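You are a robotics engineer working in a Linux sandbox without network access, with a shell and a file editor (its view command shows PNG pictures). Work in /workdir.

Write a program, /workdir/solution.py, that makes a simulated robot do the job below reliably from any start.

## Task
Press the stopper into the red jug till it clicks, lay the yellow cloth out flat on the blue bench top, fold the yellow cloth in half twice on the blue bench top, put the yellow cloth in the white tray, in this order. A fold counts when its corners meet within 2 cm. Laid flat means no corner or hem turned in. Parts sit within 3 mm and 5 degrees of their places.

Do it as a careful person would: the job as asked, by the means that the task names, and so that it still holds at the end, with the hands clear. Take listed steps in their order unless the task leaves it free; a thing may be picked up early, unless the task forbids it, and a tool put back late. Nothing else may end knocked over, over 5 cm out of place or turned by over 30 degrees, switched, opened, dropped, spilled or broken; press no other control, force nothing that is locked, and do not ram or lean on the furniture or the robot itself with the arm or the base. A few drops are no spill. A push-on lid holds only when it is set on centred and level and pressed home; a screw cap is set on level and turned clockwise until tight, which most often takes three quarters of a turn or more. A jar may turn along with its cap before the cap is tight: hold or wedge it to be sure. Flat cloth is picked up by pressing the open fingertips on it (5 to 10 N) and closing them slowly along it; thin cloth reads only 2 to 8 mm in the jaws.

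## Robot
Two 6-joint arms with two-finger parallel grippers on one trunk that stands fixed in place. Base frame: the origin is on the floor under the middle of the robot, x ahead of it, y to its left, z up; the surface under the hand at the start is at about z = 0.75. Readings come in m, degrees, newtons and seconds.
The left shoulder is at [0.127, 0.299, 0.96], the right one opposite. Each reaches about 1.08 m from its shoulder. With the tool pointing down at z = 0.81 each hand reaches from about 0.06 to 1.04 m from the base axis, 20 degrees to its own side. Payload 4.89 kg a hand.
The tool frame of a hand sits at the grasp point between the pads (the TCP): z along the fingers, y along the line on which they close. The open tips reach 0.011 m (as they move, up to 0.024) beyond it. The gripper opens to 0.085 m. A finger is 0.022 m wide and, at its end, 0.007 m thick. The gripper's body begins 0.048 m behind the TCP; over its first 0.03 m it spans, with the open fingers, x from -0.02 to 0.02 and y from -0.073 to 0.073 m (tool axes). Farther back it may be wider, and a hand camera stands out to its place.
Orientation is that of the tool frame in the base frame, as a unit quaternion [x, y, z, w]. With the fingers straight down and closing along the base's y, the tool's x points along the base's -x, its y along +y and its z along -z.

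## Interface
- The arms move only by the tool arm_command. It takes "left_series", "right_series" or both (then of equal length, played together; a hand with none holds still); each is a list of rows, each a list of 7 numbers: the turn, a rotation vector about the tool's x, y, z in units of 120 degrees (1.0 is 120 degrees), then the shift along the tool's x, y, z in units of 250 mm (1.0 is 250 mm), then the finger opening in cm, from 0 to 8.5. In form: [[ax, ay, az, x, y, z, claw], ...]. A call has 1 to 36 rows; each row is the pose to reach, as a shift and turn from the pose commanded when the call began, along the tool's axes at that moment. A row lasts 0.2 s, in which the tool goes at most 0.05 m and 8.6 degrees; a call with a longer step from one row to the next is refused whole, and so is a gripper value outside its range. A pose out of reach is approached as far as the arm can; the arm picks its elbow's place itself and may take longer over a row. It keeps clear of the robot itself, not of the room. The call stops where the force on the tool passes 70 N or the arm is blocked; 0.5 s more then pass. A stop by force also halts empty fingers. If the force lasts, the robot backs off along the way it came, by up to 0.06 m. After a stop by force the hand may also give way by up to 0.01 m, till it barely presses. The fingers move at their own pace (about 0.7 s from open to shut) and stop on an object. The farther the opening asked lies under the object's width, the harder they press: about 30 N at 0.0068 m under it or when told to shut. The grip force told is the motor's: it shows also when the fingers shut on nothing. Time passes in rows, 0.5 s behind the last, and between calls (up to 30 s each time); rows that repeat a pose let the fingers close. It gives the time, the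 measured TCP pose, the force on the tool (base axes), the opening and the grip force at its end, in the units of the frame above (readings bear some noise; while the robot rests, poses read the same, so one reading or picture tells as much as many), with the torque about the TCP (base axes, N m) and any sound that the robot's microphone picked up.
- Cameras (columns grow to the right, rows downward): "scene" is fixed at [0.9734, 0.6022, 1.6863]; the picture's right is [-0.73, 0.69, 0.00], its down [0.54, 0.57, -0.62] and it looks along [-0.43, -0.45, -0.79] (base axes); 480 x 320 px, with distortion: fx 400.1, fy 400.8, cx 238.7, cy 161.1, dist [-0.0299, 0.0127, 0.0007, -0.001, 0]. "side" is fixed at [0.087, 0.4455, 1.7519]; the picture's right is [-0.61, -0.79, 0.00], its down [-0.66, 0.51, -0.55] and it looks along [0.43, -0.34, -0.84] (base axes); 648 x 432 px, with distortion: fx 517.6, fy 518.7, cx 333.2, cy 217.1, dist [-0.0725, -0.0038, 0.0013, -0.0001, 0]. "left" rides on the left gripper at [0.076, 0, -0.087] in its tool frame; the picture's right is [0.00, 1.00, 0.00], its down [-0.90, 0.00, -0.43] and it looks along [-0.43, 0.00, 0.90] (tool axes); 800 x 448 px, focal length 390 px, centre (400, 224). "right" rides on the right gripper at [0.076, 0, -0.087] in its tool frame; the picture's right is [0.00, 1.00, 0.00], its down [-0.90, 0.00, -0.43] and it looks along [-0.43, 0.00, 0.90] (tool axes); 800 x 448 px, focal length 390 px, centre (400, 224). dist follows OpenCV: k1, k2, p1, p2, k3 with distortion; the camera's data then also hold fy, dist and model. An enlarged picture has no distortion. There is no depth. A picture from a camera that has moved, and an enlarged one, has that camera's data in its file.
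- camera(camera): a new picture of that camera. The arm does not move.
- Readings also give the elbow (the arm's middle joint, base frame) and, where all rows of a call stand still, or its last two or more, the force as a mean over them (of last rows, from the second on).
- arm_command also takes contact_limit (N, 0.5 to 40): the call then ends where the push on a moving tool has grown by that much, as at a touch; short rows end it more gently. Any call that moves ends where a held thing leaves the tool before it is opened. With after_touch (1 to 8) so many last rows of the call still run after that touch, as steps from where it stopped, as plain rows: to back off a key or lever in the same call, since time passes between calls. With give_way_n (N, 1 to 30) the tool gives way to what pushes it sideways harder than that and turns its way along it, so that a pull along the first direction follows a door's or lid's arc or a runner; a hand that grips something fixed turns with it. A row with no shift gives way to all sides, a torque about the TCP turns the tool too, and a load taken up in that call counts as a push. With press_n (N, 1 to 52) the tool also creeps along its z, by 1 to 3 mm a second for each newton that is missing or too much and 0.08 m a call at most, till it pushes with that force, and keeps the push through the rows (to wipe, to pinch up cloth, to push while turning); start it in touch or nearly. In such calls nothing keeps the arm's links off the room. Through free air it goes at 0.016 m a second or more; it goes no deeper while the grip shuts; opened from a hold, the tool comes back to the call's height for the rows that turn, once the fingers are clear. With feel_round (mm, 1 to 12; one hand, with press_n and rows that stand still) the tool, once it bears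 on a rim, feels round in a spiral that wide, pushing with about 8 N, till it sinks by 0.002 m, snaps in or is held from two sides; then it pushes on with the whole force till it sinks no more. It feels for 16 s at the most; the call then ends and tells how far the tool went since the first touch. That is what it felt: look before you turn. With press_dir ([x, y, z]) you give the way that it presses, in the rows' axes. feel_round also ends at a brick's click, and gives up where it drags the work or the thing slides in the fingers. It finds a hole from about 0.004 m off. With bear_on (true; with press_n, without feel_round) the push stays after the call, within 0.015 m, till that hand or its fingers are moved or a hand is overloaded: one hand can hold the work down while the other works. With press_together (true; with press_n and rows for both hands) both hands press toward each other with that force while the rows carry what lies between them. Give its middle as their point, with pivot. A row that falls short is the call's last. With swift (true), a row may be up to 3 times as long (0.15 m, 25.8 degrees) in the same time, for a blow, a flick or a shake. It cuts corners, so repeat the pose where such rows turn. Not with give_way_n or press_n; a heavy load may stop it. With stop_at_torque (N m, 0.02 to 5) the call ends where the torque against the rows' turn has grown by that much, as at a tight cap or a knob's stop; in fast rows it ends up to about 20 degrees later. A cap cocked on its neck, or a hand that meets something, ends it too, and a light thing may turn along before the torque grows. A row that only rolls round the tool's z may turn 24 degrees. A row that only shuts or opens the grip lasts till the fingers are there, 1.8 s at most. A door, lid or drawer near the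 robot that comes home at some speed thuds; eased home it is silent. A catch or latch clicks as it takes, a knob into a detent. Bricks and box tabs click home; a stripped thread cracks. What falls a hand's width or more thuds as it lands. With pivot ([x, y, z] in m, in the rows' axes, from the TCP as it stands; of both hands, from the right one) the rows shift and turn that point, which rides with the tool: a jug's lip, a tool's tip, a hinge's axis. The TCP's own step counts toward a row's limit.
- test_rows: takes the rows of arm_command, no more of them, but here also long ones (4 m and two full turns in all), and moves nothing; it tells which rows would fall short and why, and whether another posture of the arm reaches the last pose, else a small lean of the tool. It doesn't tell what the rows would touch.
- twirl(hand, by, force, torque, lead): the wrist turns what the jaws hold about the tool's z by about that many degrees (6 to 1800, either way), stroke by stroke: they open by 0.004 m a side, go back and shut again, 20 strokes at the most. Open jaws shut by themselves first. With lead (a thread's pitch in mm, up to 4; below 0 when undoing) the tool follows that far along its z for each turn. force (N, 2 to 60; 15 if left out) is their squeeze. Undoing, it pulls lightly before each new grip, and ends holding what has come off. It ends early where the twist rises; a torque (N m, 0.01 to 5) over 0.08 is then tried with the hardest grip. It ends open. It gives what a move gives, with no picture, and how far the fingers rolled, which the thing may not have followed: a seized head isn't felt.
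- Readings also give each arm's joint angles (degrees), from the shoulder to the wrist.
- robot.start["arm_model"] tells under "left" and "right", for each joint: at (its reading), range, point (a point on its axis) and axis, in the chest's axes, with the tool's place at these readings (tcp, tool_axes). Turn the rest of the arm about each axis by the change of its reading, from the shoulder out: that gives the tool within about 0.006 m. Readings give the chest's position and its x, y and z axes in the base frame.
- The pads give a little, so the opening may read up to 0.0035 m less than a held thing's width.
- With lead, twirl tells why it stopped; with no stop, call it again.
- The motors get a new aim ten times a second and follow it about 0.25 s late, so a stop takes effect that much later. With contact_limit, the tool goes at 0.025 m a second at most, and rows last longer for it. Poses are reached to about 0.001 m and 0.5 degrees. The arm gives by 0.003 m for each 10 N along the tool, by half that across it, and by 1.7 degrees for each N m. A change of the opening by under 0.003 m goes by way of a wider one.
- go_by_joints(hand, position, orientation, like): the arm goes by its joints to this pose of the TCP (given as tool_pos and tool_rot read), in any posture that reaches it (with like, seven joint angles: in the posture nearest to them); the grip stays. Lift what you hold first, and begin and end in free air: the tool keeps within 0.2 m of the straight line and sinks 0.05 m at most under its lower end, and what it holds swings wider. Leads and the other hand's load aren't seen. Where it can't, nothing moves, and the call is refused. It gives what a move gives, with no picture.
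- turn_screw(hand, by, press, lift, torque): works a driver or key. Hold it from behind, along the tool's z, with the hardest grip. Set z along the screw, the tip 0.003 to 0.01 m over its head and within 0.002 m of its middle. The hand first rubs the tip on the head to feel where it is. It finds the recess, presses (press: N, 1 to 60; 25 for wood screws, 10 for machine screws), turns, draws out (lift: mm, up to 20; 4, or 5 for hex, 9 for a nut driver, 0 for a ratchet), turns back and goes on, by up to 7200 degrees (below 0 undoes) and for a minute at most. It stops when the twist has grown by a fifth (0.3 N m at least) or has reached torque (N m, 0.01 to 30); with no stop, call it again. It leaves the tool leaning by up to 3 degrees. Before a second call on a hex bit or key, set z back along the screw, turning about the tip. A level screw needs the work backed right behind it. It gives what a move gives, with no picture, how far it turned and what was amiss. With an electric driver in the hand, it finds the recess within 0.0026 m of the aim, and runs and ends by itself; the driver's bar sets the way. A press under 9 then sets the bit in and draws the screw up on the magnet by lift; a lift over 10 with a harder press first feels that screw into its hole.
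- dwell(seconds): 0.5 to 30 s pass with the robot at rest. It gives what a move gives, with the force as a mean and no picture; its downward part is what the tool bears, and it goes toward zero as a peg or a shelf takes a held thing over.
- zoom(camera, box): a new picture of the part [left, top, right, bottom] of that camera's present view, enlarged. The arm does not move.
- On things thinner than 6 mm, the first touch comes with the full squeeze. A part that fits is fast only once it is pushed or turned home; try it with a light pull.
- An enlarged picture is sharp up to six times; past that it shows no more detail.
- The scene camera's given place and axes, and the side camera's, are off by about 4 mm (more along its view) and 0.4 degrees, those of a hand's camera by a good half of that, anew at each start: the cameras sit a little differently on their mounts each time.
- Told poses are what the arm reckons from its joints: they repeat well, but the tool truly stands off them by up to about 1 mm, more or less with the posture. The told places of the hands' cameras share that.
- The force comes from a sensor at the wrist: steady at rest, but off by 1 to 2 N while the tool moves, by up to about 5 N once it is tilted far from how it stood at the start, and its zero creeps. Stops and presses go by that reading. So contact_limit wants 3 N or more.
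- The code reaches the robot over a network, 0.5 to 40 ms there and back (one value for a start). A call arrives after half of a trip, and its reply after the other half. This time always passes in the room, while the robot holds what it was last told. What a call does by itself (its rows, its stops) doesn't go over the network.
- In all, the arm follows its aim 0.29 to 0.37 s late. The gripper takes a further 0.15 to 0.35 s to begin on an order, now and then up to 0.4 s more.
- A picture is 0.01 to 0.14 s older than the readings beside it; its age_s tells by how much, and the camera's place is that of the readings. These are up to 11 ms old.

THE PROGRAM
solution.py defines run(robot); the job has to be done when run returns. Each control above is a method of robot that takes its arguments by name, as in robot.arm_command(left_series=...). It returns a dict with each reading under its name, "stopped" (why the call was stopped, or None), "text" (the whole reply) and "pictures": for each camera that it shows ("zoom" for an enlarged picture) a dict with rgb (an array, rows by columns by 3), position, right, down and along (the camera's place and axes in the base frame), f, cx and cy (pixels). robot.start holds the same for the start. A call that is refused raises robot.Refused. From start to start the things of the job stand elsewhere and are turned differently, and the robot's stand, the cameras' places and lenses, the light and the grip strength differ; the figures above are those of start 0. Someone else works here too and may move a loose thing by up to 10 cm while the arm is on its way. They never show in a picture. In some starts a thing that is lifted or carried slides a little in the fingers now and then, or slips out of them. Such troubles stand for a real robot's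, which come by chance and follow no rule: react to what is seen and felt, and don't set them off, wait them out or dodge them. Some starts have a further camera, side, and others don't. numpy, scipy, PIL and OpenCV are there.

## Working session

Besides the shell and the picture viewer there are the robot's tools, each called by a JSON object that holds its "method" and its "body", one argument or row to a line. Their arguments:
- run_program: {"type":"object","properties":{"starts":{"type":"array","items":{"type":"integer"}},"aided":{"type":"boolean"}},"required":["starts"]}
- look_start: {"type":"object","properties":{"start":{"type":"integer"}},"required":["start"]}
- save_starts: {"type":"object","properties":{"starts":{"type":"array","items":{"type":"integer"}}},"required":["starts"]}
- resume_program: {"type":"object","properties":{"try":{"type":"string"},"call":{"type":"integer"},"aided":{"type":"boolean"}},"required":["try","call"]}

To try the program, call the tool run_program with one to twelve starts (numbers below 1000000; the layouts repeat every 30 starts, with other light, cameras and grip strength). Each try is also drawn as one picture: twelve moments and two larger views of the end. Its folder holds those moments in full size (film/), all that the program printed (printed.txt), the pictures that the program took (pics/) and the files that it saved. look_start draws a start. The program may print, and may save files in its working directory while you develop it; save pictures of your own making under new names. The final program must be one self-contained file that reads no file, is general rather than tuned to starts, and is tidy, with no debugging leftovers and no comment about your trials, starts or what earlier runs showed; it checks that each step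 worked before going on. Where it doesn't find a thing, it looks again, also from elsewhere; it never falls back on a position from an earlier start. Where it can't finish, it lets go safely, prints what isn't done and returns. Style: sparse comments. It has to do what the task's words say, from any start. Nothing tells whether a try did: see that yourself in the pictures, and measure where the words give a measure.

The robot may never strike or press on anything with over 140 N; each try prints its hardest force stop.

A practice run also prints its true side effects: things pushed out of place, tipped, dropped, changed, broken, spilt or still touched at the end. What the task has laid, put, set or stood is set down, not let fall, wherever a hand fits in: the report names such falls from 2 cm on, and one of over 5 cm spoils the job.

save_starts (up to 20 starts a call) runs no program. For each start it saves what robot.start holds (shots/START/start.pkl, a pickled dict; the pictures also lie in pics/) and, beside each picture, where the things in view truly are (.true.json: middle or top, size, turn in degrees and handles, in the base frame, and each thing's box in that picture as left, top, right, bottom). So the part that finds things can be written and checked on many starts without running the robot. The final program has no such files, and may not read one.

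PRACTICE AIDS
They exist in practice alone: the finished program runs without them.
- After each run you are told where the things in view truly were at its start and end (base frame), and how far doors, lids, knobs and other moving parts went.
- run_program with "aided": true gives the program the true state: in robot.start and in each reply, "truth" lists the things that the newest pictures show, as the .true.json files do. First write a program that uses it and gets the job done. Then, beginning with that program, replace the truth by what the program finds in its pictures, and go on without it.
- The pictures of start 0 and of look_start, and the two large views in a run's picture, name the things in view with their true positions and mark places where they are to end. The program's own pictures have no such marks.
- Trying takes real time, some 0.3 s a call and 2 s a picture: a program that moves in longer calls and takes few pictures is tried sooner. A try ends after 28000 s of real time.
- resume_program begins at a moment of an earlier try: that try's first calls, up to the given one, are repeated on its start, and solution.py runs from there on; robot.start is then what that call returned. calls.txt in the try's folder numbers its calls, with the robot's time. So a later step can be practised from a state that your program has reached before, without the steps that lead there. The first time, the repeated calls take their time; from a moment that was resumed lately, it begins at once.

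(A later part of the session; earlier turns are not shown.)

```bash
cd /workdir; cat src/jug.py; cat src/e13.py
```

```text
class Bench(Body):
    """Finds the things on the bench."""

    def __init__(self, robot):
        super().__init__(robot)
        self.views = []
        self.lens_error = np.zeros(2)

    def aside(self, hand):
        y = 0.5 if hand == "left" else max(self.bench[0, 1] + 0.15, -0.48)
        return np.array([0.46, y, JUG_TOP + 0.11]), (0, 0, 0), 8.5

    def survey(self, ahead=0.64, left=0.0):
        goals = {"left": (np.array([ahead, 0.27 + left, 1.2]), (0, -22), None),
                 "right": (np.array([ahead, -0.14 + min(left, 0) / 2, 1.2]), (0, -22), 8.5)}
        self.travel({h: (self.within_reach(h, p, a), a, c) for h, (p, a, c) in goals.items()})
        self.views = [self.look(h) for h in HANDS]
        return self.views

    def search(self, find, what):
        """Looks from one place after another till find makes something of the pictures."""
        for place in (None, (0.64, 0), (0.52, 0.13), (0.76, 0.1), (0.52, -0.12), (0.76, -0.1)):
            try:
                views = self.views if place is None else self.survey(*place)
            except Unsafe:
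                continue
            for cam in views:
                found = find(cam)
                if found is not None:
                    return found
        raise Failed(f"the {what} was not found")

    def overview(self):
        first = [Cam(self.robot.start["pictures"][h], 8.5) for h in HANDS]
        self.bench = self.search(lambda cam: find_bench(first + self.views), "blue bench top")
        self.bench[1, 0] = max(self.bench[1, 0], self.bench[0, 0] + BENCH_DEPTH)

        def tray(cam):
            found = find_tray(cam, self.bench)
            return found if found is not None and found[1].min() > 0.08 else None

        self.tray = self.search(tray, "white tray")


class JugWork(Bench):
    HAND = "left"

    def __init__(self, robot):
        super().__init__(robot)
        self.stoppered = False
        self.home = None

    def free_yaw(self, xy, z, claw, prefer=0.0):
        """The yaw nearest to the preferred one that leaves the most room at this place."""
        arm, options = self.arms[self.HAND], []
        for yaw in np.arange(-135, 136, 15.0):
            q = self.solve(self.HAND, at(xy, z), yaw)
            if q is not None:
                options.append((min(self.room(arm.spheres(q, claw)), 0.035) - 0.00005 * abs(yaw - prefer), yaw))
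        if not options:
            raise Failed("the stopper is out of reach")
        return max(options)[1]

    def seen_at(self, xy):
        return xy - turned(self.lens_error, self.attitude(self.HAND)[0])

    def neck_from(self, xy, yaw):
        """Looks down on the jug: the picture and the neck's place in it. Notes whether the stopper sits there."""
        self.travel({self.HAND: (at(xy, JUG_TOP + 0.08), yaw, 8.5), "right": self.aside("right")})
        cam = self.look(self.HAND)
        mouth = find_mouth(cam, xy)
        knob, score = find_knob(cam, xy)
        self.stoppered = mouth is None and score > 0.55
        self.log("neck", mouth, knob, score)
        return cam, knob if self.stoppered else mouth

    def locate_jug(self):
        """Looks at the neck from two opposite sides, which also tells how the camera sits."""
        def red(cam):
            return max(filter(None, (find_red(c, self.bench) for c in self.views)), key=lambda f: f[1], default=None)

        for _ in range(4):
            guess = self.search(red, "red jug")[0]
            self.views, self.jug, self.handle = [], guess, None
            first, neck = self.neck_from(guess, -90)
            if neck is not None and norm(neck - guess) > 0.035:
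                first, neck = self.neck_from(neck, -90)
            if neck is None:
                continue
            second, again = self.neck_from(2 * neck - self.pos(self.HAND)[:2], 90)
            if again is not None and norm(again - neck) < 0.016:
                self.jug = (neck + again) / 2
                self.lens_error = turned((again - neck) / 2, -90)
                self.handle = find_handle([first, second], self.jug)
                return
        raise Failed("the jug's mouth was not found")

    def check_jug(self):
        """Ends above the jug, lined up with its handle, and sure of where it stands."""
        for _ in range(3):
            if self.handle is not None:
                neck = self.neck_from(self.jug, wrap(self.handle, 180))[1]
                if neck is not None and norm(self.seen_at(neck) - self.jug) < 0.008:
                    self.jug = self.seen_at(neck)
                    return
            self.views = []
            self.locate_jug()
        raise Failed("the jug was not found again")

    def stopper_in_view(self, cam):
        xy, score = find_stopper(cam, self.bench.mean(0), (self.bench[1] - self.bench[0]) / 2, self.bench)
        return xy if score > 0.82 and (self.jug is None or norm(xy - self.jug) > 0.05) else None

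    def take_stopper(self, xy):
        hand, grip_z = self.HAND, BENCH_Z + STOPPER_H + 0.001
        for _ in range(6):
            if xy is None:
                self.views = []
                xy = self.search(self.stopper_in_view, "stopper")
            yaw = self.free_yaw(xy, grip_z, 7.5, self.attitude(hand)[0])
            self.travel({hand: (at(xy, BENCH_Z + 0.12), yaw, 7.5)})
            found, score = find_stopper(self.look(hand), xy, 0.12, self.bench)
            if score < 0.8:
                xy = None
                continue
            moved, xy = norm(found - xy) > 0.02, self.seen_at(found)
            if moved:
                continue
            self.go({hand: (at(xy, grip_z + 0.04),)}, {hand: (at(xy, grip_z),), "step": 0.014})
            self.move(hand, claw=3.8)
            if abs(self.gap(hand) - 2 * STOPPER_R) < 0.005:
                return
            self.go({hand: (None, None, 7.5)}, {hand: (at(xy, BENCH_Z + 0.12),)})
        raise Failed("the stopper could not be picked up")

    def set_stopper(self):
        """Sets the held stopper into the mouth; False if it was lost on the way."""
        hand = self.HAND
        seat = self.pos(hand)[2] - BENCH_Z + MOUTH_Z - 0.004
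        self.move(hand, at(self.pos(hand), seat + 0.08))
        for _ in range(5):
            if self.gap(hand) > 2 * STOPPER_R - 0.006:
                self.move(hand, at(self.jug, seat + 0.08), rest=1, near="jug")
            if self.gap(hand) < 2 * STOPPER_R - 0.006:
                return False
            mouth = find_mouth(self.look(hand), self.jug)
            self.log("mouth", None if mouth is None else self.seen_at(mouth) - self.jug)
            if mouth is None:
                self.views = []
                self.jug, self.handle = self.search(lambda cam: find_red(cam, self.bench), "red jug")[0], None
                continue
            off, self.jug = norm(self.seen_at(mouth) - self.jug), self.seen_at(mouth)
            if off > 0.008:
                self.handle = None
            if off < 0.003:
                break
        else:
            raise Failed("the jug's mouth was not found")
        self.move(hand, at(self.jug, seat + 0.022), rest=1, near="jug")
        self.move(hand, at(self.jug, seat - 0.018), step=0.003, contact_limit=4, near="jug")
        self.log("touch", self.pos(hand)[2] - seat)
        if self.pos(hand)[2] > seat + 0.007:
            self.move(hand, rows=3, press_n=8, feel_round=4, near="jug")
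        self.move(hand, claw=6.5, near="jug")
        self.move(hand, at(self.jug, JUG_TOP + 0.08), near="jug")
        return True

    def push_stopper(self):
        """Presses on the stopper with the shut fingertips; True if it has clicked home."""
        hand = self.HAND
        self.move(hand, at(self.jug, JUG_TOP + 0.045), None, 0.0, rest=3, near="jug")
        self.move(hand, at(self.jug, JUG_TOP + 0.018), step=0.004, contact_limit=4, near="jug")
        if self.force(hand)[2] > 1 or self.now["stopped"]:
            self.move(hand, rows=5, press_n=25, near="jug")
        home = abs(self.pos(hand)[2] - JUG_TOP - 0.025) < 0.0015
        self.log("top", self.pos(hand)[2], self.clicked)
        self.move(hand, at(self.jug, JUG_TOP + 0.08), near="jug")
        return self.clicked or home

    def stopper_jug(self):
        xy = self.search(self.stopper_in_view, "stopper")
        self.locate_jug()
        for _ in range(5):
            if not self.stoppered:
                self.take_stopper(xy)
                xy, self.clicked = None, False
                self.set_stopper()
            self.check_jug()
            if self.stoppered and self.push_stopper():
                return
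        raise Failed("the stopper did not click home")

    def carry_jug(self, way, yaw):
        """Carries the jug in short legs and sets it down early if it slides in the fingers, before its foot can drag far."""
        hand, gap, z = self.HAND, self.gap(self.HAND), self.pos(self.HAND)[2]
        track = self.plan([{hand: (at(self.jug, z + 0.015),)}] + [{hand: (at(xy, z + 0.015), yaw)} for xy in way], 0.013, 4)[hand]
        if not self.safe({hand: track}, "jug"):
            way = []
        for i in range(0, len(track) if way else 0, 2):
            if self.play({hand: track[i:i + 2]})["stopped"] or abs(self.gap(hand) - gap) > 0.0012:
                self.log("REP jug slid", gap, self.gap(hand))
                self.play({hand: [track[i]]})
                break
        self.move(hand, at(self.pos(hand), z - 0.004), step=0.003, contact_limit=4, near="jug")
        self.log("jug down", self.pos(hand)[2] - z)

    def shift_jug(self, goal, handle=None):
        """Moves the jug along the bench's front edge till it is seen to stand at the goal."""
        hand = self.HAND
        for _ in range(10):
            self.check_jug()
            self.home = self.home or (self.jug, self.handle)
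            turn = 0 if handle is None else wrap(handle - self.handle)
            if norm(self.jug - goal) < 0.015 and abs(turn) < 12:
                return
            lane = np.array([self.bench[0, 0] + 0.085, min(self.jug[1], goal[1])])
            lane[0] = min(lane[0], max(self.jug[0], goal[0]))
            yaw = self.attitude(hand)[0]
            self.move(hand, at(self.jug, BENCH_Z + 0.175), None, WIDE, step=0.025, near="jug", rest=1)
            self.move(hand, claw=3.0, near="jug")
            self.carry_jug([lane, goal] if abs(self.jug[1] - goal[1]) > 0.05 else [goal], yaw + turn)
            self.jug, self.handle = self.pos(hand)[:2], self.handle + self.attitude(hand)[0] - yaw
            self.move(hand, claw=WIDE, near="jug")
            self.move(hand, at(self.jug, JUG_TOP + 0.08), near="jug")
        raise Failed("the jug could not be moved")

    def park_jug(self):
        self.shift_jug(np.array([self.bench[0, 0] + 0.065, self.bench[1, 1] - 0.07]))

    def return_jug(self):
        if self.home:
            self.shift_jug(*self.home)

import glob as _glob
exec(open("/workdir/exp.py").read())
def run_no():
    return max([BASE] + [int(d.split("/")[-1][:3]) for d in _glob.glob("/workdir/runs/*") if _glob.glob(d + "/log.txt") and "ENDED" in open(d + "/log.txt").read()]) + 1
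def _pinch(self, grips, jaws=JAWS, press=9):
    P = V; jaws = P.get('jaws', jaws)
    hem = [h for h in HANDS if self.spine[1] * SIGN[h] < 0][0]; sp = HANDS[hem == "left"]
    def pic():
        for h in (hem, sp): save(f"zoom{h[0]}{self.ncall:03d}g{self.gap(h)}", self.zoom(h, [270, 190, 530, 424]))
    grips[hem]['xy'] = grips[hem]['xy'] + (0.016 - P.get('inset', 0.016)) * grips[hem]['out']
    grips[sp]['xy'] = grips[sp]['xy'] + (0.016 - P.get('sp_inset', 0.016)) * grips[sp]['out']
    self.travel(self.hover(grips, jaws))
    grips = {h: self.closer(h, g) for h, g in grips.items()}
    self.go(*self.lower(grips, jaws))
    if P["mode"] == "both":
        self.go({"rows": 4, **{h: () for h in grips}}, press_n=P["press"])
        for claw in jaws * np.array(P.get('steps', [0.75, 0.5, 0.25, 0])):
            self.go({"rows": 2, "ease": True, **{h: (None, None, claw) for h in grips}}, press_n=P['press'])
            if 0.2 < claw / jaws < 0.8: pic()
    else:
        self.go({hem: (self.pos(hem) + 0.012 * UP,)})
        self.gather({sp: grips[sp]}, jaws, press)
        pic()
        if P.get("lift"):
            self.go({sp: (self.pos(sp) + P["lift"] * UP,)}, step=0.015); pic()
        hj = P.get("hem_jaws", jaws)
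        self.go({hem: (None, None, hj)}); self.go(self.lower({hem: grips[hem]}, hj)[1])
        self.go({"rows": 4, hem: ()}, press_n=P["press"]); pic()
        for claw in np.linspace(hj, 0, 5)[1:]:
            self.go({"rows": 2, "ease": True, hem: (None, None, claw)}, press_n=P["press"])
            if claw < hj * 0.6: pic()
    for less in (6, 3):
        if any(self.now[h + "_gripper_force"] < 5 for h in grips):
            self.go({"rows": 2, **{h: (None, None, 0.0) for h in grips}}, press_n=less)
    self.log("REP pinched", hem, [(self.gap(h), self.now[h + "_gripper_force"]) for h in grips]); self.look("scene"); report(self, "gathered", AHEAD)
    self.go({"step": 0.015, **{h: (at(self.pos(h), TOUCH_Z + 0.04),) for h in grips}})
    return True
Job.pinch = _pinch
_hung = hung
def hung(b, name):
    _hung(b, name); hem = [h for h in HANDS if b.spine[1] * SIGN[h] < 0][0]
    if name[0] == "h":
        for h in HANDS: save(f"zoom{h[0]}{b.ncall:03d}hang", b.zoom(h, [200, 20, 600, 380]))

@guarded
def run(robot):
    n = run_no()
    b = setup(robot, LAYOUT, JUG)
    try:
        V.update(mode="both", press=9); V.update(QUEUE[n])
        b.log("REP", n, QUEUE[n])
        b.claw = dict(left=8.5, right=8.5)
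        b.spine = np.array(SPINE)
        shape = Outline([Cam(p, 8.5) for p in _pickle.load(open(VIEW, "rb"))], np.array(AT), 0.32, b.bench)
        b.fold_again(shape)
        b.travel({"left": (at(b.cloth + [-0.02, 0], BENCH_Z + 0.2), 0, 8.5), "right": b.aside("right")})
        save(f"zoomm{b.ncall:03d}end", b.zoom("left", [250, 20, 570, 308])); b.look("left"); report(b, "pack")
    finally:
        b.log("ENDED")
```

```bash
cd /workdir; cat src/see.py src/shape.py
```

```text
BENCH_Z = 0.75
BENCH_DEPTH = 0.67
MOUTH_Z = BENCH_Z + 0.167
JUG_TOP = BENCH_Z + 0.2
STOPPER_R = 0.024
STOPPER_H = 0.041
TRAY_RIM = BENCH_Z + 0.032


class Map:
    """A picture seen from straight above on a level plane: rows run along x, columns along y."""

    def __init__(self, cams, middle, half, res, z=BENCH_Z):
        half = np.broadcast_to(half, 2)
        self.res, self.z = res, z
        self.origin = np.asarray(middle[:2], float) - half
        self.xy = self.place(np.moveaxis(np.indices(np.round(2 * half / res).astype(int) + 1), 0, -1))
        pts = np.dstack([self.xy, np.full(self.xy.shape[:2], z)])
        self.seen = np.zeros(pts.shape[:2], bool)
        self.rgb = np.zeros(pts.shape, np.float32)
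        cams = cams if isinstance(cams, list) else [cams]
        for cam in cams:
            u, v = np.moveaxis(cam.project(pts).astype(np.float32), -1, 0)
            smooth = cv2.GaussianBlur(cam.rgb.astype(np.float32), (0, 0), 0.7)
            self.rgb[~self.seen] = cv2.remap(smooth, u, v, cv2.INTER_LINEAR, borderMode=cv2.BORDER_REPLICATE)[~self.seen]
            self.seen |= cam.shows(u, v) & ((pts - cam.pos) @ cam.R[2] > 0.02)
        r, g, b = np.moveaxis(self.rgb, -1, 0)
        self.light = self.rgb.max(-1)
        top = self.light + 8
        self.blue = blueness(self.rgb) / cams[0].bench_blue
        self.red = (r - np.maximum(g, b)) / top
        self.yellow = (np.minimum(r, 1.25 * g) - np.maximum(b, 1.6 * (g - r))) / top * (g < 1.25 * r)

    def place(self, cell):
        return self.origin + np.asarray(cell) * self.res

    def cell(self, xy):
        return (np.asarray(xy)[..., :2] - self.origin) / self.res

    def ring(self, values, inner, outer):
        n = int(np.ceil(outer / self.res)) + 1
        r = np.hypot(*np.mgrid[-n:n + 1, -n:n + 1])
        kernel = np.clip(outer / self.res - r + 0.5, 0, 1) * np.clip(r - inner / self.res + 0.5, 0, 1)
        kernel = (kernel / kernel.sum()).astype(np.float32)
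        weight = cv2.filter2D(self.seen.astype(np.float32), -1, kernel, borderType=cv2.BORDER_CONSTANT)
        total = cv2.filter2D((values * self.seen).astype(np.float32), -1, kernel, borderType=cv2.BORDER_CONSTANT)
        return np.where(weight > 0.8, total / np.maximum(weight, 0.1), np.nan)

    def peak(self, score):
        score = np.nan_to_num(score, nan=-9)
        cell = np.unravel_index(score.argmax(), score.shape)
        return self.place(cell), float(score[cell])


def largest(mask):
    labels, n = ndimage.label(mask)
    return labels == 1 + np.bincount(labels.ravel())[1:].argmax() if n else mask


def opened(mask, cells):
    kernel = cv2.getStructuringElement(cv2.MORPH_ELLIPSE, (cells, cells))
    return cv2.morphologyEx(mask.astype(np.uint8), cv2.MORPH_OPEN, kernel) > 0


def inside(xy, box, margin=0.0):
    return ((xy >= box[0] + margin) & (xy <= box[1] - margin)).all(-1)


def find_bench(cams):
    """The lower and upper corner of the blue top, as far as it is seen."""
    maps = [Map(c, (0.75, 0), (0.65, 0.95), 0.005) for c in cams]
    seen = np.any([m.seen for m in maps], 0)
    blue = largest(opened(np.any([m.seen & (m.blue > 0.62) & (m.light > 25) for m in maps], 0), 3))
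    if blue.sum() < 4000:
        return None
    span = [slice(None), slice(None)]
    for axis in (0, 1, 0, 1):
        cut = tuple(slice(None) if a == axis else span[a] for a in (0, 1))
        count = blue[cut].sum(1 - axis)
        run = np.flatnonzero(largest((count > 0.12 * seen[cut].sum(1 - axis)) & (count > 6)))
        span[axis] = slice(run[0], run[-1] + 1)
    return maps[0].place([[s.start for s in span], [s.stop - 1 for s in span]])


def find_tray(cam, bench):
    """Middle, half size and turn of the tray's rim, and whether all of it is in view."""
    m = Map(cam, bench.mean(0), (bench[1] - bench[0]) / 2 + 0.03, 0.002, TRAY_RIM)
    pale = (m.light - m.rgb.min(-1) < 0.36 * m.light) & (m.blue < 0.55) & m.seen
    if not pale.any():
        return None
    pale &= m.light > 0.4 * np.percentile(m.light[m.seen], 98)
    pale &= inside(cam.pos[:2] + (m.xy - cam.pos[:2]) * (cam.pos[2] - BENCH_Z) / (cam.pos[2] - TRAY_RIM), bench, 0.012)
    pale = largest(opened(ndimage.binary_fill_holes(pale), 7))
    if pale.sum() * m.res ** 2 < 0.015:
        return None
    middle, size, turn = cv2.minAreaRect(np.argwhere(pale).astype(np.float32))
    if abs(wrap(turn, 180)) > 45:
        size = size[::-1]
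    whole = m.seen[ndimage.binary_dilation(pale, iterations=4)].all()
    return m.place(middle), np.array(size) * m.res / 2, wrap(turn, 90), whole


def find_red(cam, bench):
    m = Map(cam, bench.mean(0), (bench[1] - bench[0]) / 2 + 0.08, 0.004, BENCH_Z + 0.13)
    red = largest(opened((m.red > 0.3) & (m.yellow < 0.2) & m.seen, 2))
    return (m.xy[red].mean(0), red.sum() * m.res ** 2) if red.sum() * m.res ** 2 > 0.0007 else None


def find_mouth(cam, near, reach=0.13):
    score = 0
    for half, res in ((reach + 0.03, 0.001), (0.028, 0.00025)):
        m = Map(cam, near, half, res, MOUTH_Z)
        red = np.clip(m.red, 0, 0.5) / 0.5
        if res > 0.0005:
            near, score = m.peak(m.ring(red, 0.016, 0.024) - m.ring(red, 0, 0.014))
        else:
            near, _ = m.peak(m.ring(red, 0.0152, 0.0172) - m.ring(red, 0.0128, 0.0148))
    return near if score > 0.5 else None


def find_knob(cam, near, reach=0.13):
    """The stopper in the jug: a dark, colourless ring with red beside it."""
    score = 0
    for half, res in ((reach + 0.04, 0.002), (0.04, 0.0005)):
        m = Map(cam, near, half, res, JUG_TOP - 0.007)
        colour = np.clip((m.light - m.rgb.min(-1) - 0.12 * m.light - 3) / 14, 0, 1)
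        if res > 0.001:
            red = np.minimum(m.ring((m.red > 0.3) & (m.yellow < 0.2), STOPPER_R, STOPPER_R + 0.014) / 0.08, 1)
            near, score = m.peak(red * (m.ring(colour, STOPPER_R + 0.002, STOPPER_R + 0.008) - m.ring(colour, 0, STOPPER_R - 0.002)))
        else:
            near, _ = m.peak(m.ring(colour, STOPPER_R, STOPPER_R + 0.003) - m.ring(colour, STOPPER_R - 0.003, STOPPER_R))
    return near, score


def find_stopper(cam, near, reach, bench):
    """Where a colourless disc of the stopper's size stands out, and how clearly."""
    score = 0
    for half, res in ((np.asarray(reach) + 0.04, 0.002), (0.04, 0.0005)):
        m = Map(cam, near, half, res, BENCH_Z + 0.034)
        level = np.median(np.r_[m.blue[m.seen & (m.blue > 0.35)], 0.8])
        colour = np.maximum(m.blue / level, np.maximum(m.red, m.yellow) / 0.3)
        colour = np.clip((colour - 0.4) / 0.4, 0, 1) * np.clip(m.light / 45, 0, 1)
        if res > 0.001:
            contrast = m.ring(colour, STOPPER_R + 0.005, STOPPER_R + 0.013) - m.ring(colour, 0, STOPPER_R - 0.002)
            near, score = m.peak(np.where(inside(m.xy, bench), contrast, -1))
        else:
            near, _ = m.peak(m.ring(colour, STOPPER_R, STOPPER_R + 0.003) - m.ring(colour, STOPPER_R - 0.003, STOPPER_R))
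    return near, score


def find_handle(cams, axis):
    """The bearing of the jug's handle, from views on opposite sides."""
    turns = np.arange(0, 360, 2.0)
    total = np.zeros(len(turns))
    for radius, z, weight in ((0.036, 0.175, 1), (0.042, 0.172, 1), (0.05, 0.168, 2), (0.056, 0.162, 2)):
        maps = [Map(c, axis, 0.07, 0.001, BENCH_Z + z) for c in cams]
        red = np.min([np.clip(m.red / 0.4, 0, 1) for m in maps], 0)
        line = ndimage.map_coordinates(red, maps[0].cell(axis + radius * heading(turns).T).T, order=1)
        total += weight * line + (np.roll(line, len(turns) // 2) * 0.5 if weight == 1 else 0)
    return float(turns[ndimage.gaussian_filter1d(total, 5, mode="wrap").argmax()])


SIDE = 0.335
CELL = 0.028


Side = namedtuple("Side", "start middle out length ragged missing")


class Outline:
    """The cloth's outline on the bench, counter-clockwise in steps of 2 mm."""

    STEP = 0.002

    def __init__(self, cams, middle, half, bench, res=0.001, z=BENCH_Z + 0.002):
        m = self.map = Map(cams, middle, half, res, z)
        field = m.seen & inside(m.xy, bench, -0.03)
        core = largest(opened((m.yellow > 0.3) & field, int(0.005 / res) | 1))
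        near = cv2.distanceTransform((~core).astype(np.uint8), cv2.DIST_L2, 3) * res < 0.014
        warm = (m.rgb[..., 0] - m.rgb[..., 2]) / (m.light + 8) > 0.17
        jug = opened((m.red > 0.45) & (m.yellow < 0.1), int(0.013 / res) | 1)
        warm &= ~ndimage.binary_dilation(jug, iterations=int(0.003 / res)) & inside(m.xy, bench, 0.004)
        self.mask = ndimage.binary_fill_holes(largest(opened(core | (warm & near & field), 3)))
        self.area = self.mask.sum() * res ** 2
        self.found = self.area > 0.0015
        if not self.found:
            return
        rim = max(cv2.findContours(self.mask.astype(np.uint8), cv2.RETR_EXTERNAL, cv2.CHAIN_APPROX_NONE)[0], key=len)[:, 0, ::-1]
        if cv2.contourArea(np.ascontiguousarray(rim), True) < 0:
            rim = rim[::-1]
        line = ndimage.gaussian_filter1d(m.place(rim), 1.5, axis=0, mode="wrap")
        run = np.r_[0, np.cumsum(norm(np.diff(line, axis=0)))]
        marks = np.arange(0, run[-1], self.STEP)
        self.points = np.stack([np.interp(marks, run, line[:, k]) for k in (0, 1)], 1)
        hidden = cv2.distanceTransform(np.pad(m.seen, 1).astype(np.uint8), cv2.DIST_L2, 3)[1:-1, 1:-1] * res
        self.cut = ndimage.map_coordinates(hidden, m.cell(self.points).T, order=0) < 0.004
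        self.whole = not self.cut.any()
        self.middle = m.xy[self.mask].mean(0)

    def arms(self, length):
        k = int(round(length / self.STEP))
        return np.roll(self.points, -k, 0) - self.points, np.roll(self.points, k, 0) - self.points

    def angle(self, length):
        a, b = self.arms(length)
        return np.degrees(np.arctan2(a[:, 0] * b[:, 1] - a[:, 1] * b[:, 0], (a * b).sum(1))) % 360

    def inward(self, i, length=0.024):
        a, _ = self.arms(length)
        return turned(unit(a[i]), self.angle(length)[i] / 2)

    def covers(self, xy):
        return ndimage.map_coordinates(self.mask.astype(np.uint8), self.map.cell(np.atleast_2d(xy)).T, order=0) > 0

    def stretch(self, i, first, last):
        return self.points[np.arange(i + first, i + last, 1 if last > first else -1) % len(self.points)]

    def tips(self):
        """Indices of the convex corners."""
        sharp = (self.angle(0.012) + self.angle(0.024)) / 2
        peak = (sharp == ndimage.minimum_filter1d(sharp, 17, mode="wrap")) & (sharp < 150)
        return np.flatnonzero(peak & (ndimage.maximum_filter1d(self.cut, 9, mode="wrap") == 0))

    def hems(self, i, length=0.04):
        """Lines fitted to both sides of a tip: where they meet, their directions and how rough they are."""
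        lines = []
        for sign in (1, -1):
            p = self.stretch(i, 3 * sign, int(length / self.STEP) * sign)
            _, s, axes = np.linalg.svd(p - p.mean(0), full_matrices=False)
            lines.append((p.mean(0), axes[0] * np.sign(axes[0] @ (p[-1] - p[0])), s[1] / np.sqrt(len(p))))
        (p, a, ra), (q, b, rb) = lines
        t = np.linalg.lstsq(np.c_[a, -b], q - p, rcond=0.05)[0]
        return p + t[0] * a, a, b, max(ra, rb)

    def cornerness(self, i):
        """How much a tip looks like one of the cloth's own corners, 0 to 1."""
        meet, a, b, rough = self.hems(i, 0.026)
        spread = bearing(b) - bearing(a)
        off = spread % 360 - 88
        blunt = norm(self.stretch(i, -4, 5) - meet).min()
        return float(np.exp(-(off / (16 if off > 0 else 30)) ** 2 - (max(blunt - 0.002, 0) / 0.002) ** 2 - (rough / 0.0012) ** 2))

    def grip(self, i, toward, corner=False):
        """Where to pinch by this point of the outline: across the hem that runs toward the other hand."""
        if corner or self.cornerness(i) > 0.3:
            meet, a, b, _ = self.hems(i, 0.045)
            hem, across = (a, turned(a, 90)) if a @ toward > b @ toward else (b, turned(b, -90))
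            if norm(meet - self.points[i]) > 0.005:
                meet = self.points[i]
            return dict(edge=meet, hem=hem, axis=across, xy=meet + CELL * across + 0.014 * hem)
        return dict(edge=self.points[i], axis=self.inward(i), xy=self.points[i] + 0.03 * self.inward(i))

    def nearest(self, xy):
        return self.points[norm(self.points - xy).argmin()]

    def quad(self):
        """The four corners of the rectangle that the outline comes nearest to, each side fitted by itself."""
        box = cv2.boxPoints(cv2.minAreaRect(self.points.astype(np.float32))).astype(float)
        if cv2.contourArea(box.astype(np.float32), True) < 0:
            box = box[::-1]
        ends = [norm(self.points - c).argmin() for c in box]
        lines = []
        for i, j in zip(ends, np.roll(ends, -1)):
            n = max((j - i) % len(self.points), 8)
            p = self.stretch(i, n // 8, n - n // 8)
            vx, vy, x, y = cv2.fitLine(p.astype(np.float32), cv2.DIST_L1, 0, 1e-4, 1e-3).ravel()
            lines.append((np.array([x, y]), np.array([vx, vy])))
        corners = []
        for (p, a), (q, b) in zip(lines[-1:] + lines, lines):
            corners.append(p + a * np.linalg.lstsq(np.c_[a, -b], q - p, rcond=0.05)[0][0])
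        return np.array(corners, float)

    def sides(self):
        """For each side of the quad: how far the outline strays from it, and how far it keeps from its first corner."""
        q, sides = self.quad(), []
        for a, b in zip(q, np.roll(q, -1, 0)):
            gaps = [norm(self.points - a - (b - a) * t).min() for t in np.linspace(0, 1, 21)]
            sides.append(Side(a, (a + b) / 2, turned(unit(b - a), -90), norm(b - a), max(gaps[2:-2]), gaps[0]))
        return sides

    def reach(self, xy, way):
        """How far the cloth goes on from this point."""
        run = np.arange(0, 0.4, self.STEP)
        return run[self.covers(xy + run[:, None] * way).argmin()]

    def tint(self, a, b):
        """How orange the cloth is along this line."""
        m = self.map
        r, g = (ndimage.map_coordinates(m.rgb[..., k], m.cell(np.linspace(a, b, 30)).T, order=1) for k in (0, 1))
        return np.median((r - g) / (r + 8))

    def hem_tints(self):
        """Of two opposite hems, one has a line of the check pattern along it."""
        q, tints = self.quad(), []
        for a, b in zip(q, np.roll(q, -1, 0)):
            step = turned(unit(b - a), 90) * 0.001
            tints.append(max(self.tint(a + d * step, b + d * step) for d in (3, 5, 7, 10)) - self.tint(a + 25 * step, b + 25 * step))
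        return tints

    def bias(self):
        """The diagonal along which the cloth gives more: it runs through the corner where the lined hems meet."""
        q, tints = self.quad(), self.hem_tints()
        k = max(range(4), key=lambda k: min(tints[k - 1], tints[k]) + norm(q[k] - q[k - 2]))
        return unit(q[k] - q[k - 2])

    def stripe(self, xy, axis, inward):
        """How far along the axis from this point a line of the pattern runs; None if there is none near."""
        run = np.arange(-0.022, 0.0221, 0.0005)
        tint = np.array([self.tint(xy + d * axis, xy + d * axis + 0.03 * inward) for d in run])
        tint -= np.median(tint)
        weight = np.maximum(tint - 0.4 * tint.max(), 0)
        return weight @ run / weight.sum() if tint.max() > 0.05 else None

    def tucked(self, side):
        """By how much the pattern's first inner line lies too near this side."""
        along, run, short = turned(side.out, 90), np.arange(0.016, 0.078, 0.001), []
        for t in (0.15, 0.38, 0.62, 0.85):
            foot = self.nearest(side.start + t * side.length * along)
            tint = np.array([self.tint(foot - d * side.out - 0.008 * along, foot - d * side.out + 0.008 * along) for d in run])
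            short.append(np.max(0.079 - run[tint > np.median(tint) + 0.055], initial=0))
        return sorted(short)[2]

    def sharpness(self, corner):
        return max((self.cornerness(i) for i in self.tips() if norm(self.points[i] - corner) < 0.02), default=0)
```

```bash
cd /workdir; for f in e3 e4_f2 e4h e5 e7 e9 e10 e11; do echo "== $f"; cut -c1-220 src/$f.py | head -60; done; cat sum.sh; ls *.md notes* 2>/dev/null
```

```text
== e3

def resumed(robot, run_dir_start):
    import pickle
    st = pickle.load(open(f"/workdir/shots/{run_dir_start}/start.pkl", "rb"))
    class R:
        start = st
        Refused = robot.Refused
        def __getattr__(self, k): return getattr(robot, k)
    b = ClothWork(R())
    b.now = robot.start
    b.claw = {h: round(b.gap(h) * 100, 1) if b.gap(h) > 0.01 else 0.0 for h in HANDS}
    b.claw = {h: min(c, 8.5) for h, c in b.claw.items()}
    return b

@guarded
def run(robot):
    b = resumed(robot, 22)
    b.bench = np.array([[0.38, -0.625], [1.07, 0.585]]); b.tray = (np.array([0.595, -0.34]), np.array([.115, .115]), 0, True)
    b.choose_site()
    tests = [(4.5, 0, 0.015, 0.012, 3), (4.0, 0, 0.03, 0.012, 3), (5.0, 45, 0.014, 0.014, 3), (4.0, 90, 0.01, 0.03, 3), (4.0, 45, 0.025, 0.025, 3), (4.5, 0, 0.015, 0.012, 8), (6.0, 0, 0.02, 0.012, 3), (4.5, 0, 0.015, 0.0
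    for jaws, ang, dx, dy, steps in tests:
        sh = b.view(b.site)
        q = sh.quad(); near = q[np.argsort(q[:, 0])[:2]]; near = near[np.argsort(-near[:, 1])]
        along = unit(near[0] - near[1]); inward = turned(along, -90)
        grips = {}
        for h, c, s in (("left", near[0], -1), ("right", near[1], 1)):
            xy = c + dx * inward + dy * s * along
            grips[h] = (xy, b.best_yaw(h, xy, turned(inward, s * ang)))
        b.log("TEST", jaws, ang, dx, dy, steps)
        b.pinch(grips, jaws, 7, steps)
        b.log("lifted", [(b.gap(h), b.now[h + "_gripper_force"]) for h in HANDS])
        b.go({h: (at(xy - 0.008 * inward, TOUCH_Z + 0.003),) for h, (xy, _) in grips.items()}, step=0.015)
        b.release(HANDS, jaws)
    b.view(b.site)
== e4_f2

V.update(shift=0.004, shift_r=0.004, lead=0.08)
@guarded
def run(robot):
    b = setup(robot, 9, (0.396, 0.518))
    b.cloth = np.array([0.6, 0.035])
    shape = Outline([Cam(p, 8.5) for p in _pickle.load(open("/workdir/runs/036_start9/view028.pkl", "rb"))], b.cloth, 0.3, b.bench)
    sides = shape.sides(); k = min((0, 1), key=lambda k: -sides[k].length)
    grips, line = b.across(shape, sides[k].middle, sides[k + 2].middle)
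    grips["left"]["xy"] += heading(line + 90) * V.get("shift", 0) - heading(line) * V.get("more", 0)
    grips["right"]["xy"] += heading(line + 90) * V.get("shift_r", 0)
    b.double(grips, line, V.get("jaws", 8.5), 0.158)
    shape = b.see_cloth(); report(b, f"fold2")
== e4h

def setup(robot, layout, jug):
    b = resumed(robot, layout)
    T = {}
    import glob
    for f in glob.glob(f'/workdir/shots/{layout}/pics/*.true.json'):
        for t in _json.load(open(f))['things']: T[t['name']] = t
    c = np.array(T['blue bench top']['top'][:2]); b.bench = np.array([c - [.345, .605], c + [.345, .605]])
    b.tray = (c + [-.13, -.32], np.array([.115, .115]), 0.0, True); b.jug = np.array(jug); b.stoppered = True
    b.shut, b.pull = 0.0, True
    b.choose_site()
    return b

def corners(b):
    return np.array(truth(b.now, "yellow cloth")["own_corners"])

def shots(b, hand, xy, out, name):
    """pictures of a corner from three sides"""
    for k, d in enumerate((-55, 0, 55)):
        o = turned(out, d)
        yaw = b.best_yaw(hand, turned(o, 90))
        for yaw in (wrap(bearing(o) - 180), wrap(bearing(o) - 180) + 360, wrap(bearing(o) - 180) - 360):
            g = {hand: (at(xy + 0.045 * o, TOUCH_Z + 0.02), yaw, 8.5)}
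            if b.route(g):
                b.travel(g); save(f"shot{name}{k}", b.look(hand)); break


def zoomed(b, p, name, half=0.06, camera="scene"):
    cam = Cam(b.robot.start["pictures"][camera]); u, v = cam.project(p); r = cam.K[0, 0] * half / norm(p - cam.pos)
    save(f"zoom{b.ncall:03d}{name}", b.zoom(camera, [u - r, v - r, u + r, v + r]))

def rel(b):
    C = corners(b); return [f"{norm(C[k, :2] - C[:, :2].mean(0)) * 1000:.0f}/z{(C[k, 2] - .75) * 1000:.0f}" for k in range(4)]

def press_at(b, xy, out, force=9, rows=4):
    hand = "left" if xy[1] > b.site[1] else "right"
    b.travel({hand: (at(xy, TOUCH_Z + 0.05), b.best_yaw(hand, out), 0.0), HANDS[hand == "left"]: b.aside(HANDS[hand == "left"])})
    b.move(hand, at(xy, TOUCH_Z + 0.006), step=0.012)
    b.move(hand, rows=rows, press_n=force)
    b.move(hand, b.pos(hand) + 0.06 * UP, rest=3)
    b.look("scene")

def slide(b, middle, line, radius, path, jaws=6.0, press=4, snap=None):
    z = BENCH_Z + 0.025 - 0.011 * (jaws / 8.5) ** 2
    def pose(c, a, dz):
        return {h: (at(c + s * radius * heading(a), z + dz), a - 90 - 90 * s, jaws) for h, s in SIGN.items()}
    b.travel(pose(middle, line, 0.05))
    b.go(pose(middle, line, 0.006), step=0.012)
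    b.go({"rows": 4, **{h: () for h in HANDS}}, press_n=press)
    c0, a0 = middle, line
    for c, a in path:
        dz = np.mean([b.pos(h)[2] for h in HANDS]) - z
        n = int(np.ceil(max(abs(a - a0) / 4, norm(c - c0) / 0.012, 1)))
        b.go(*[pose(c0 + (c - c0) * t, a0 + (a - a0) * t, dz) for t in np.arange(1, n + 1) / n], press_n=press)
        c0, a0 = c, a
        save("zoom%03d" % b.ncall, b.look("scene")); b.log(corners(b).ravel())
    b.go({h: (b.pos(h) + 0.05 * UP,) for h in HANDS}, step=0.02)
== e5

V.update(shift=0.002, jaws=4.2, first=2.2, second=7.0, inset=0.016, press=9)
@guarded
def run(robot):
    b = setup(robot, 9, (0.396, 0.518))
    b.cloth = np.array([0.6, 0.035])
    shape = Outline([Cam(p, 8.5) for p in _pickle.load(open("/workdir/runs/036_start9/view028.pkl", "rb"))], b.cloth, 0.3, b.bench)
    sides = shape.sides(); k = min((0, 1), key=lambda k: -sides[k].length)
    grips, line = b.across(shape, sides[k].middle, sides[k + 2].middle, V["inset"])
    xy = grips["left"]["xy"] + heading(line + 90) * V["shift"]
    u = heading(line); J = V["jaws"]
    eye = at(xy + 0.115 * u, 0.815)
    a = angles(Rotation.from_euler("z", line - 90, degrees=True) * down(-90, 0, -42))
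    b.log(xy, line, eye, a)
    b.go({"left": (at(xy + 0.3 * u, 1.0), a, 8.5)})
    b.travel({"right": (at(xy, TOUCH_Z + 0.07), line, J)})
    b.go(*b.lower({"right": dict(xy=xy)}, J))
    b.play(b.plan([{"left": (eye + 0.05 * UP, a)}, {"left": (eye, a), "rest": 1}]))
    def pic(name, z=0.77, r=0.062):
        cam = b.look("left") if name in ("a", "up2") else pic.cam; pic.cam = cam
        c, v = cam.project(at(xy + 0.016 * u, z)); w = 390 * r / norm(at(xy, z) - cam.pos)
        save(f"zoom{b.ncall:03d}{name}", b.zoom("left", [c - w, max(v - w * .6, 0), c + w, v + w * .6]))
        C = corners(b); b.log("REP", name, [round(1000 * float(norm((c - at(xy, .751))[:2] @ turned(u, 90) * np.ones(1)))) for c in C], b.gap("right"), b.now["right_gripper_force"])
    def press(): b.play(b.plan([{"rows": 4, "right": ()}]), press_n=V["press"])
    def close(claw): b.play(b.plan([{"rows": 2, "ease": True, "right": (None, None, claw)}]), press_n=V["press"]); pic(f"{claw:.1f}")
    press(); pic("a"); close(V["first"])
    b.play(b.plan([{"right": (b.pos("right") + 0.012 * UP,)}, {"right": (None, None, V["second"])}, {"right": (at(xy, touch_z(V["second"]) + 0.007),), "step": 0.012}]))
    press(); pic("again")
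    for claw in np.linspace(V["second"], 0, 5)[1:]: close(claw)
    b.play(b.plan([{"right": (b.pos("right") + 0.04 * UP,), "step": 0.015}])); pic("up", 0.785)
    b.play(b.plan([{"left": (eye + at(0.1 * u, 0.05),)}, {"right": (b.pos("right") + 0.08 * UP,), "step": 0.025, "rest": 1}]))
    pic("up2", 0.8, 0.12)
    b.play(b.plan([{"right": (b.pos("right") + 0.16 * UP,), "step": 0.025, "rest": 3}]))
    b.look("scene"); b.log("REP hang", (norm(corners(b) - b.pos("right")) * 1000).round())
== e7

@guarded
def run(robot):
    b = setup(robot, 9, (0.396, 0.518))
    b.cloth = np.array([0.6, 0.035])
    shape = b.see_cloth(); sides_true(b, "start")
    b.smooth(shape, AHEAD); shape = b.see_cloth()
    for n in range(2):
        for way, insets, shut in ((-AHEAD, (0.028, 0.028), (0, 0.13)), (AHEAD, (0.036, 0.054), (0, 0))):
            side = max(shape.sides(), key=lambda s: s.out @ way)
            along = turned(side.out, 90) * np.sign(side.out[0])
            grips = {}
            for (h, s), inset, c in zip(SIGN.items(), insets, shut):
                tip = shape.nearest(side.middle + s * along * (side.length / 2 + 0.02) + 0.02 * side.out)
                grips[h] = dict(edge=tip, xy=tip - inset * side.out - s * 0.014 * along, yaw=bearing(along) - 90 - 90 * s)
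                SHUT[h] = c
            if b.pinch(grips):
                if n: b.stretch(0.33)
                b.go({"step": 0.015, **{h: (at(g["xy"] + 0.03 * side.out, TOUCH_Z + 0.01),) for h, g in grips.items()}})
                b.release(HANDS)
            shape = b.see_cloth(); sides_true(b, "put")
        b.smooth(shape, AHEAD, 0.04); shape = b.see_cloth()
        b.smooth(shape, -AHEAD, 0.05); shape = b.see_cloth()
        corner_zooms(b, f"s{n}"); b.log("REP", corners(b).ravel())
== e9

def peek(b, name, ks):
    C = corners(b)
    for k in ks:
        out = unit((C[k] - C.mean(0))[:2])
        b.travel({"left": (at(C[k][:2] - 0.01 * out + [0.0, 0.02], 0.85), (-75, 0, 0), 8.5), "right": b.aside("right")})
        cam = b.look("left"); u, v = cam.project(C[k] - at(0.025 * out, 0))
        u, v = np.clip(u, 135, 665), np.clip(v, 105, 343)
        save(f"zoom{b.ncall:03d}{name}c{k}", b.zoom("left", [u - 130, v - 100, u + 130, v + 100]))
    sides_true(b, name)

def iron(b, k, press, jaws=0.0, start=0.07, end=0.015):
    C = corners(b); mid = C.mean(0)[:2]; out = unit(C[k][:2] - mid)
    a, s, e = mid - 0.0 * out, C[k][:2] - start * out, C[k][:2] + end * out
    yaw = b.best_yaw("left", out)
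    b.travel({"right": (at(a, TOUCH_Z + 0.05), 90, 0.0), "left": (at(s, TOUCH_Z + 0.05), yaw, jaws)})
    b.go({"right": (at(a, TOUCH_Z + 0.003),), "left": (at(s, TOUCH_Z + 0.005),)}, step=0.012)
    b.go({"rows": 4, "right": ()}, press_n=12, bear_on=True)
    b.go({"rows": 4, "left": ()}, press_n=press)
    b.play(b.plan([{"left": (at(e, b.pos("left")[2]),)}], 0.008), press_n=press)
    b.go({h: (b.pos(h) + 0.05 * UP,) for h in HANDS}, step=0.02)

exec(open("/workdir/exp.py").read())
@guarded
def run(robot):
    b = setup(robot, 13, (0.495, 0.515))
    experiment(b)
== e10

import glob as _glob
exec(open("/workdir/exp.py").read())
@guarded
def run(robot):
    n = max(int(d.split("/")[-1][:3]) for d in _glob.glob("/workdir/runs/*") if _glob.glob(d + "/log.txt") and "ENDED" in open(d + "/log.txt").read() or d.endswith("067_start48")) + 1
    b = setup(robot, LAYOUT, JUG)
    try:
        V.update(QUEUE[n])
        b.log("REP", n, QUEUE[n])
        b.cloth = np.array([0.6, 0.035])
        shape = b.see_cloth()
        if V.get("from") != "strip":
            sense = b.fold_once(shape)
            shape = b.see_cloth(); b.is_neat(shape, SIDE, 0.02)
            if V.get("only"): return
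            b.turn_strip(shape, sense)
            shape = b.see_cloth()
        else:
            C = corners(b)[:, :2].mean(0); b.spine = unit(shape.middle - C)
        b.is_neat(shape, SIDE, 0.02)
        b.fold_again(shape)
        shape = b.see_cloth(); b.is_neat(shape, HALF, 0.02)
        if V.get("stow"): b.log("REP stowed", b.stow(shape, 0.02))
    finally:
        b.log("ENDED")
== e11

def peek_corner(b, hand, k, name):
    C = corners(b); c = C[k]; d = unit(c[:2] - C[:, :2].mean(0))
    yaw = wrap(bearing(d) + 90, 180); p = at(c[:2] - 0.02 * d - 0.035 * heading(yaw), BENCH_Z + 0.075)
    try:
        b.travel({hand: (p, yaw, 8.5)})
        save(f"cure{b.ncall + 1:03d}{name}c{k}", b.look(hand))
    except Unsafe:
        b.look("scene")
    sides_true(b, f"cure {name} c{k}")
    return corners(b)[k][2] - BENCH_Z

def cure(b, hand, k, how):
    C = corners(b); c = C[k][:2]; q = C[:, :2]
    d = unit(unit(c - q[k - 1]) + unit(c - q[k - 3])); z = C[k][2] - BENCH_Z
    base = c - d * (0.006 if z > 0.011 else 0.012)
    if how == "lay":
        s = base - 0.012 * d; e = base + (z * 0.6) * d
        b.travel({hand: (at(s, TOUCH_Z + 0.05), b.best_yaw(hand, d), 0.0)})
        b.go({hand: (at(s, TOUCH_Z + z * 0.7),)}, {hand: (at(e, TOUCH_Z + 0.003),)}, step=0.008)
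        b.go({"rows": 8, hand: ()}, press_n=10)
    else:
        axis = d if how == "diag" else turned(d, 90)
        s = base - (0.012 if how == "diag" else 0.016) * d
        b.travel({hand: (at(s, TOUCH_Z + 0.05), b.best_yaw(hand, axis), 0.5)})
        b.go({hand: (at(s, TOUCH_Z + 0.004),)}, step=0.012)
        b.go({"rows": 4, hand: ()}, {"rows": 4, "ease": True, hand: (None, None, 5.5)}, press_n=9)
    b.go({hand: (b.pos(hand) + 0.05 * UP,)}, step=0.02)

_tidy = Job.tidy
def _tidy2(b, shape):
    shape = _tidy(b, shape)
    if not shape: return shape
    did = False
    for k in range(4):
        C = corners(b)
        if C[k][2] > BENCH_Z + 0.0075 and C[k][0] < 0.88:
            hand = "left" if C[k][1] > 0.0 else "right"; other = HANDS[hand == "left"]
            try:
                b.travel({other: b.aside(other)})
                z = peek_corner(b, hand, k, "before"); did = True
                for how in ("lay", "hoop", "diag"):
                    if z < 0.005: break
                    cure(b, hand, k, how); z = peek_corner(b, hand, k, how)
            except Unsafe as e: b.log("REP cure unsafe", e)
    return b.see_cloth() if did else shape
Job.tidy = _tidy2
cd /workdir; for d in runs/$1*; do echo "== $d"; grep -E '^\[[^]]*\] (REP|neat|REDO|UNSAFE|FAILED|STOW|STOPP|PARK|DONE|no fold|stopped|not there)' $d/log.txt | sed 's/np.float64//g; s/array//g; s/  */ /g; s/ [0-9]*s c/ c/' | cut -c1-170; grep -A30 Traceback $d/log.txt | tail -5 | cut -c1-300; done
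```

```bash
cd /workdir; grep -h "REP pinched\|REP up\|REP in tray\|REP tray\|REP 7" runs/07[3-8]*/log.txt | cut -c1-160; ls runs | tail -20; ls runs/072_start50 | head -50
```

```text
[380.0 851s c0] REP 73 {'inset': 0.028, 'back': 0.02}
[401.1 935s c13] REP in tray 0.0023
[405.6 947s c17] REP tray spread 35 (+5,-0,z5) (+9,-2,z7) (+11,-2,z9) (-23,+5,z11)
[380.0 0s c0] REP 74 {'inset': 0.016, 'along': True, 'jaws': 4.0, 'back': 0.01}
[395.4 51s c10] REP in tray 0.002
[402.9 63s c14] REP tray spread 73 (+5,-1,z5) (+20,-9,z6) (+23,-4,z7) (-48,+13,z7)
[380.0 0s c0] REP 75 {'deep': 0.04, 'jaws': 5.0, 'roll': 5, 'press': 7, 'back': 0.015}
[392.8 57s c15] REP pinched 0.0049 13.1
[394.7 69s c16] REP up 0.0023 None
[400.4 98s c20] REP in tray 0.0023
[404.9 111s c24] REP tray spread 27 (-1,+3,z5) (+9,-3,z6) (+10,-2,z10) (-17,+2,z11)
[380.0 0s c0] REP 76 {}
[409.9 65s c17] REP pinched 0.0023 21.7
[411.1 69s c18] REP up 0.0023 None
[416.9 101s c22] REP in tray 0.0023
[380.0 1s c0] REP 77 {}
[412.1 49s c13] REP pinched 0.002 9.1
[413.4 53s c14] REP up 0.002 None
[421.8 91s c27] REP in tray 0.0023
[427.0 104s c31] REP tray spread 15 (-3,-3,z5) (+5,-4,z5) (+4,+4,z5) (-7,+4,z7)
[380.0 0s c0] REP 78 {'draw': (6.0, 4.6), 'fence': 0.003, 'inset': 0.035, 'press': 4}
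069_start9
070_start9
071_start9
072_start49
072_start50
072_start51
072_start53
072_start55
072_start56
073_start50
074_start50
075_start50
076_start50
077_start50
078_start50
079_start53
080_start53
081_start53
082_start53
083_start53
calls.txt
close174pack.pkl
film
film.png
hover043left.pkl
hover054left.pkl
hover055right.pkl
hover069left.pkl
hover070right.pkl
hover074left.pkl
hover075right.pkl
hover080left.pkl
hover092left.pkl
hover093right.pkl
hover134left.pkl
hover135right.pkl
hover156left.pkl
hover157right.pkl
hover185right.pkl
hover205right.pkl
hover220right.pkl
log.txt
pics
printed.txt
solution.py
tray176.pkl
truth.jsonl
view040.pkl
view052.pkl
view065.pkl
view067.pkl
view072.pkl
view077.pkl
view090.pkl
view105.pkl
view114.pkl
view121.pkl
view132.pkl
view147.pkl
view154.pkl
view172.pkl
view183.pkl
view196.pkl
view203.pkl
view218.pkl
view231.pkl
```

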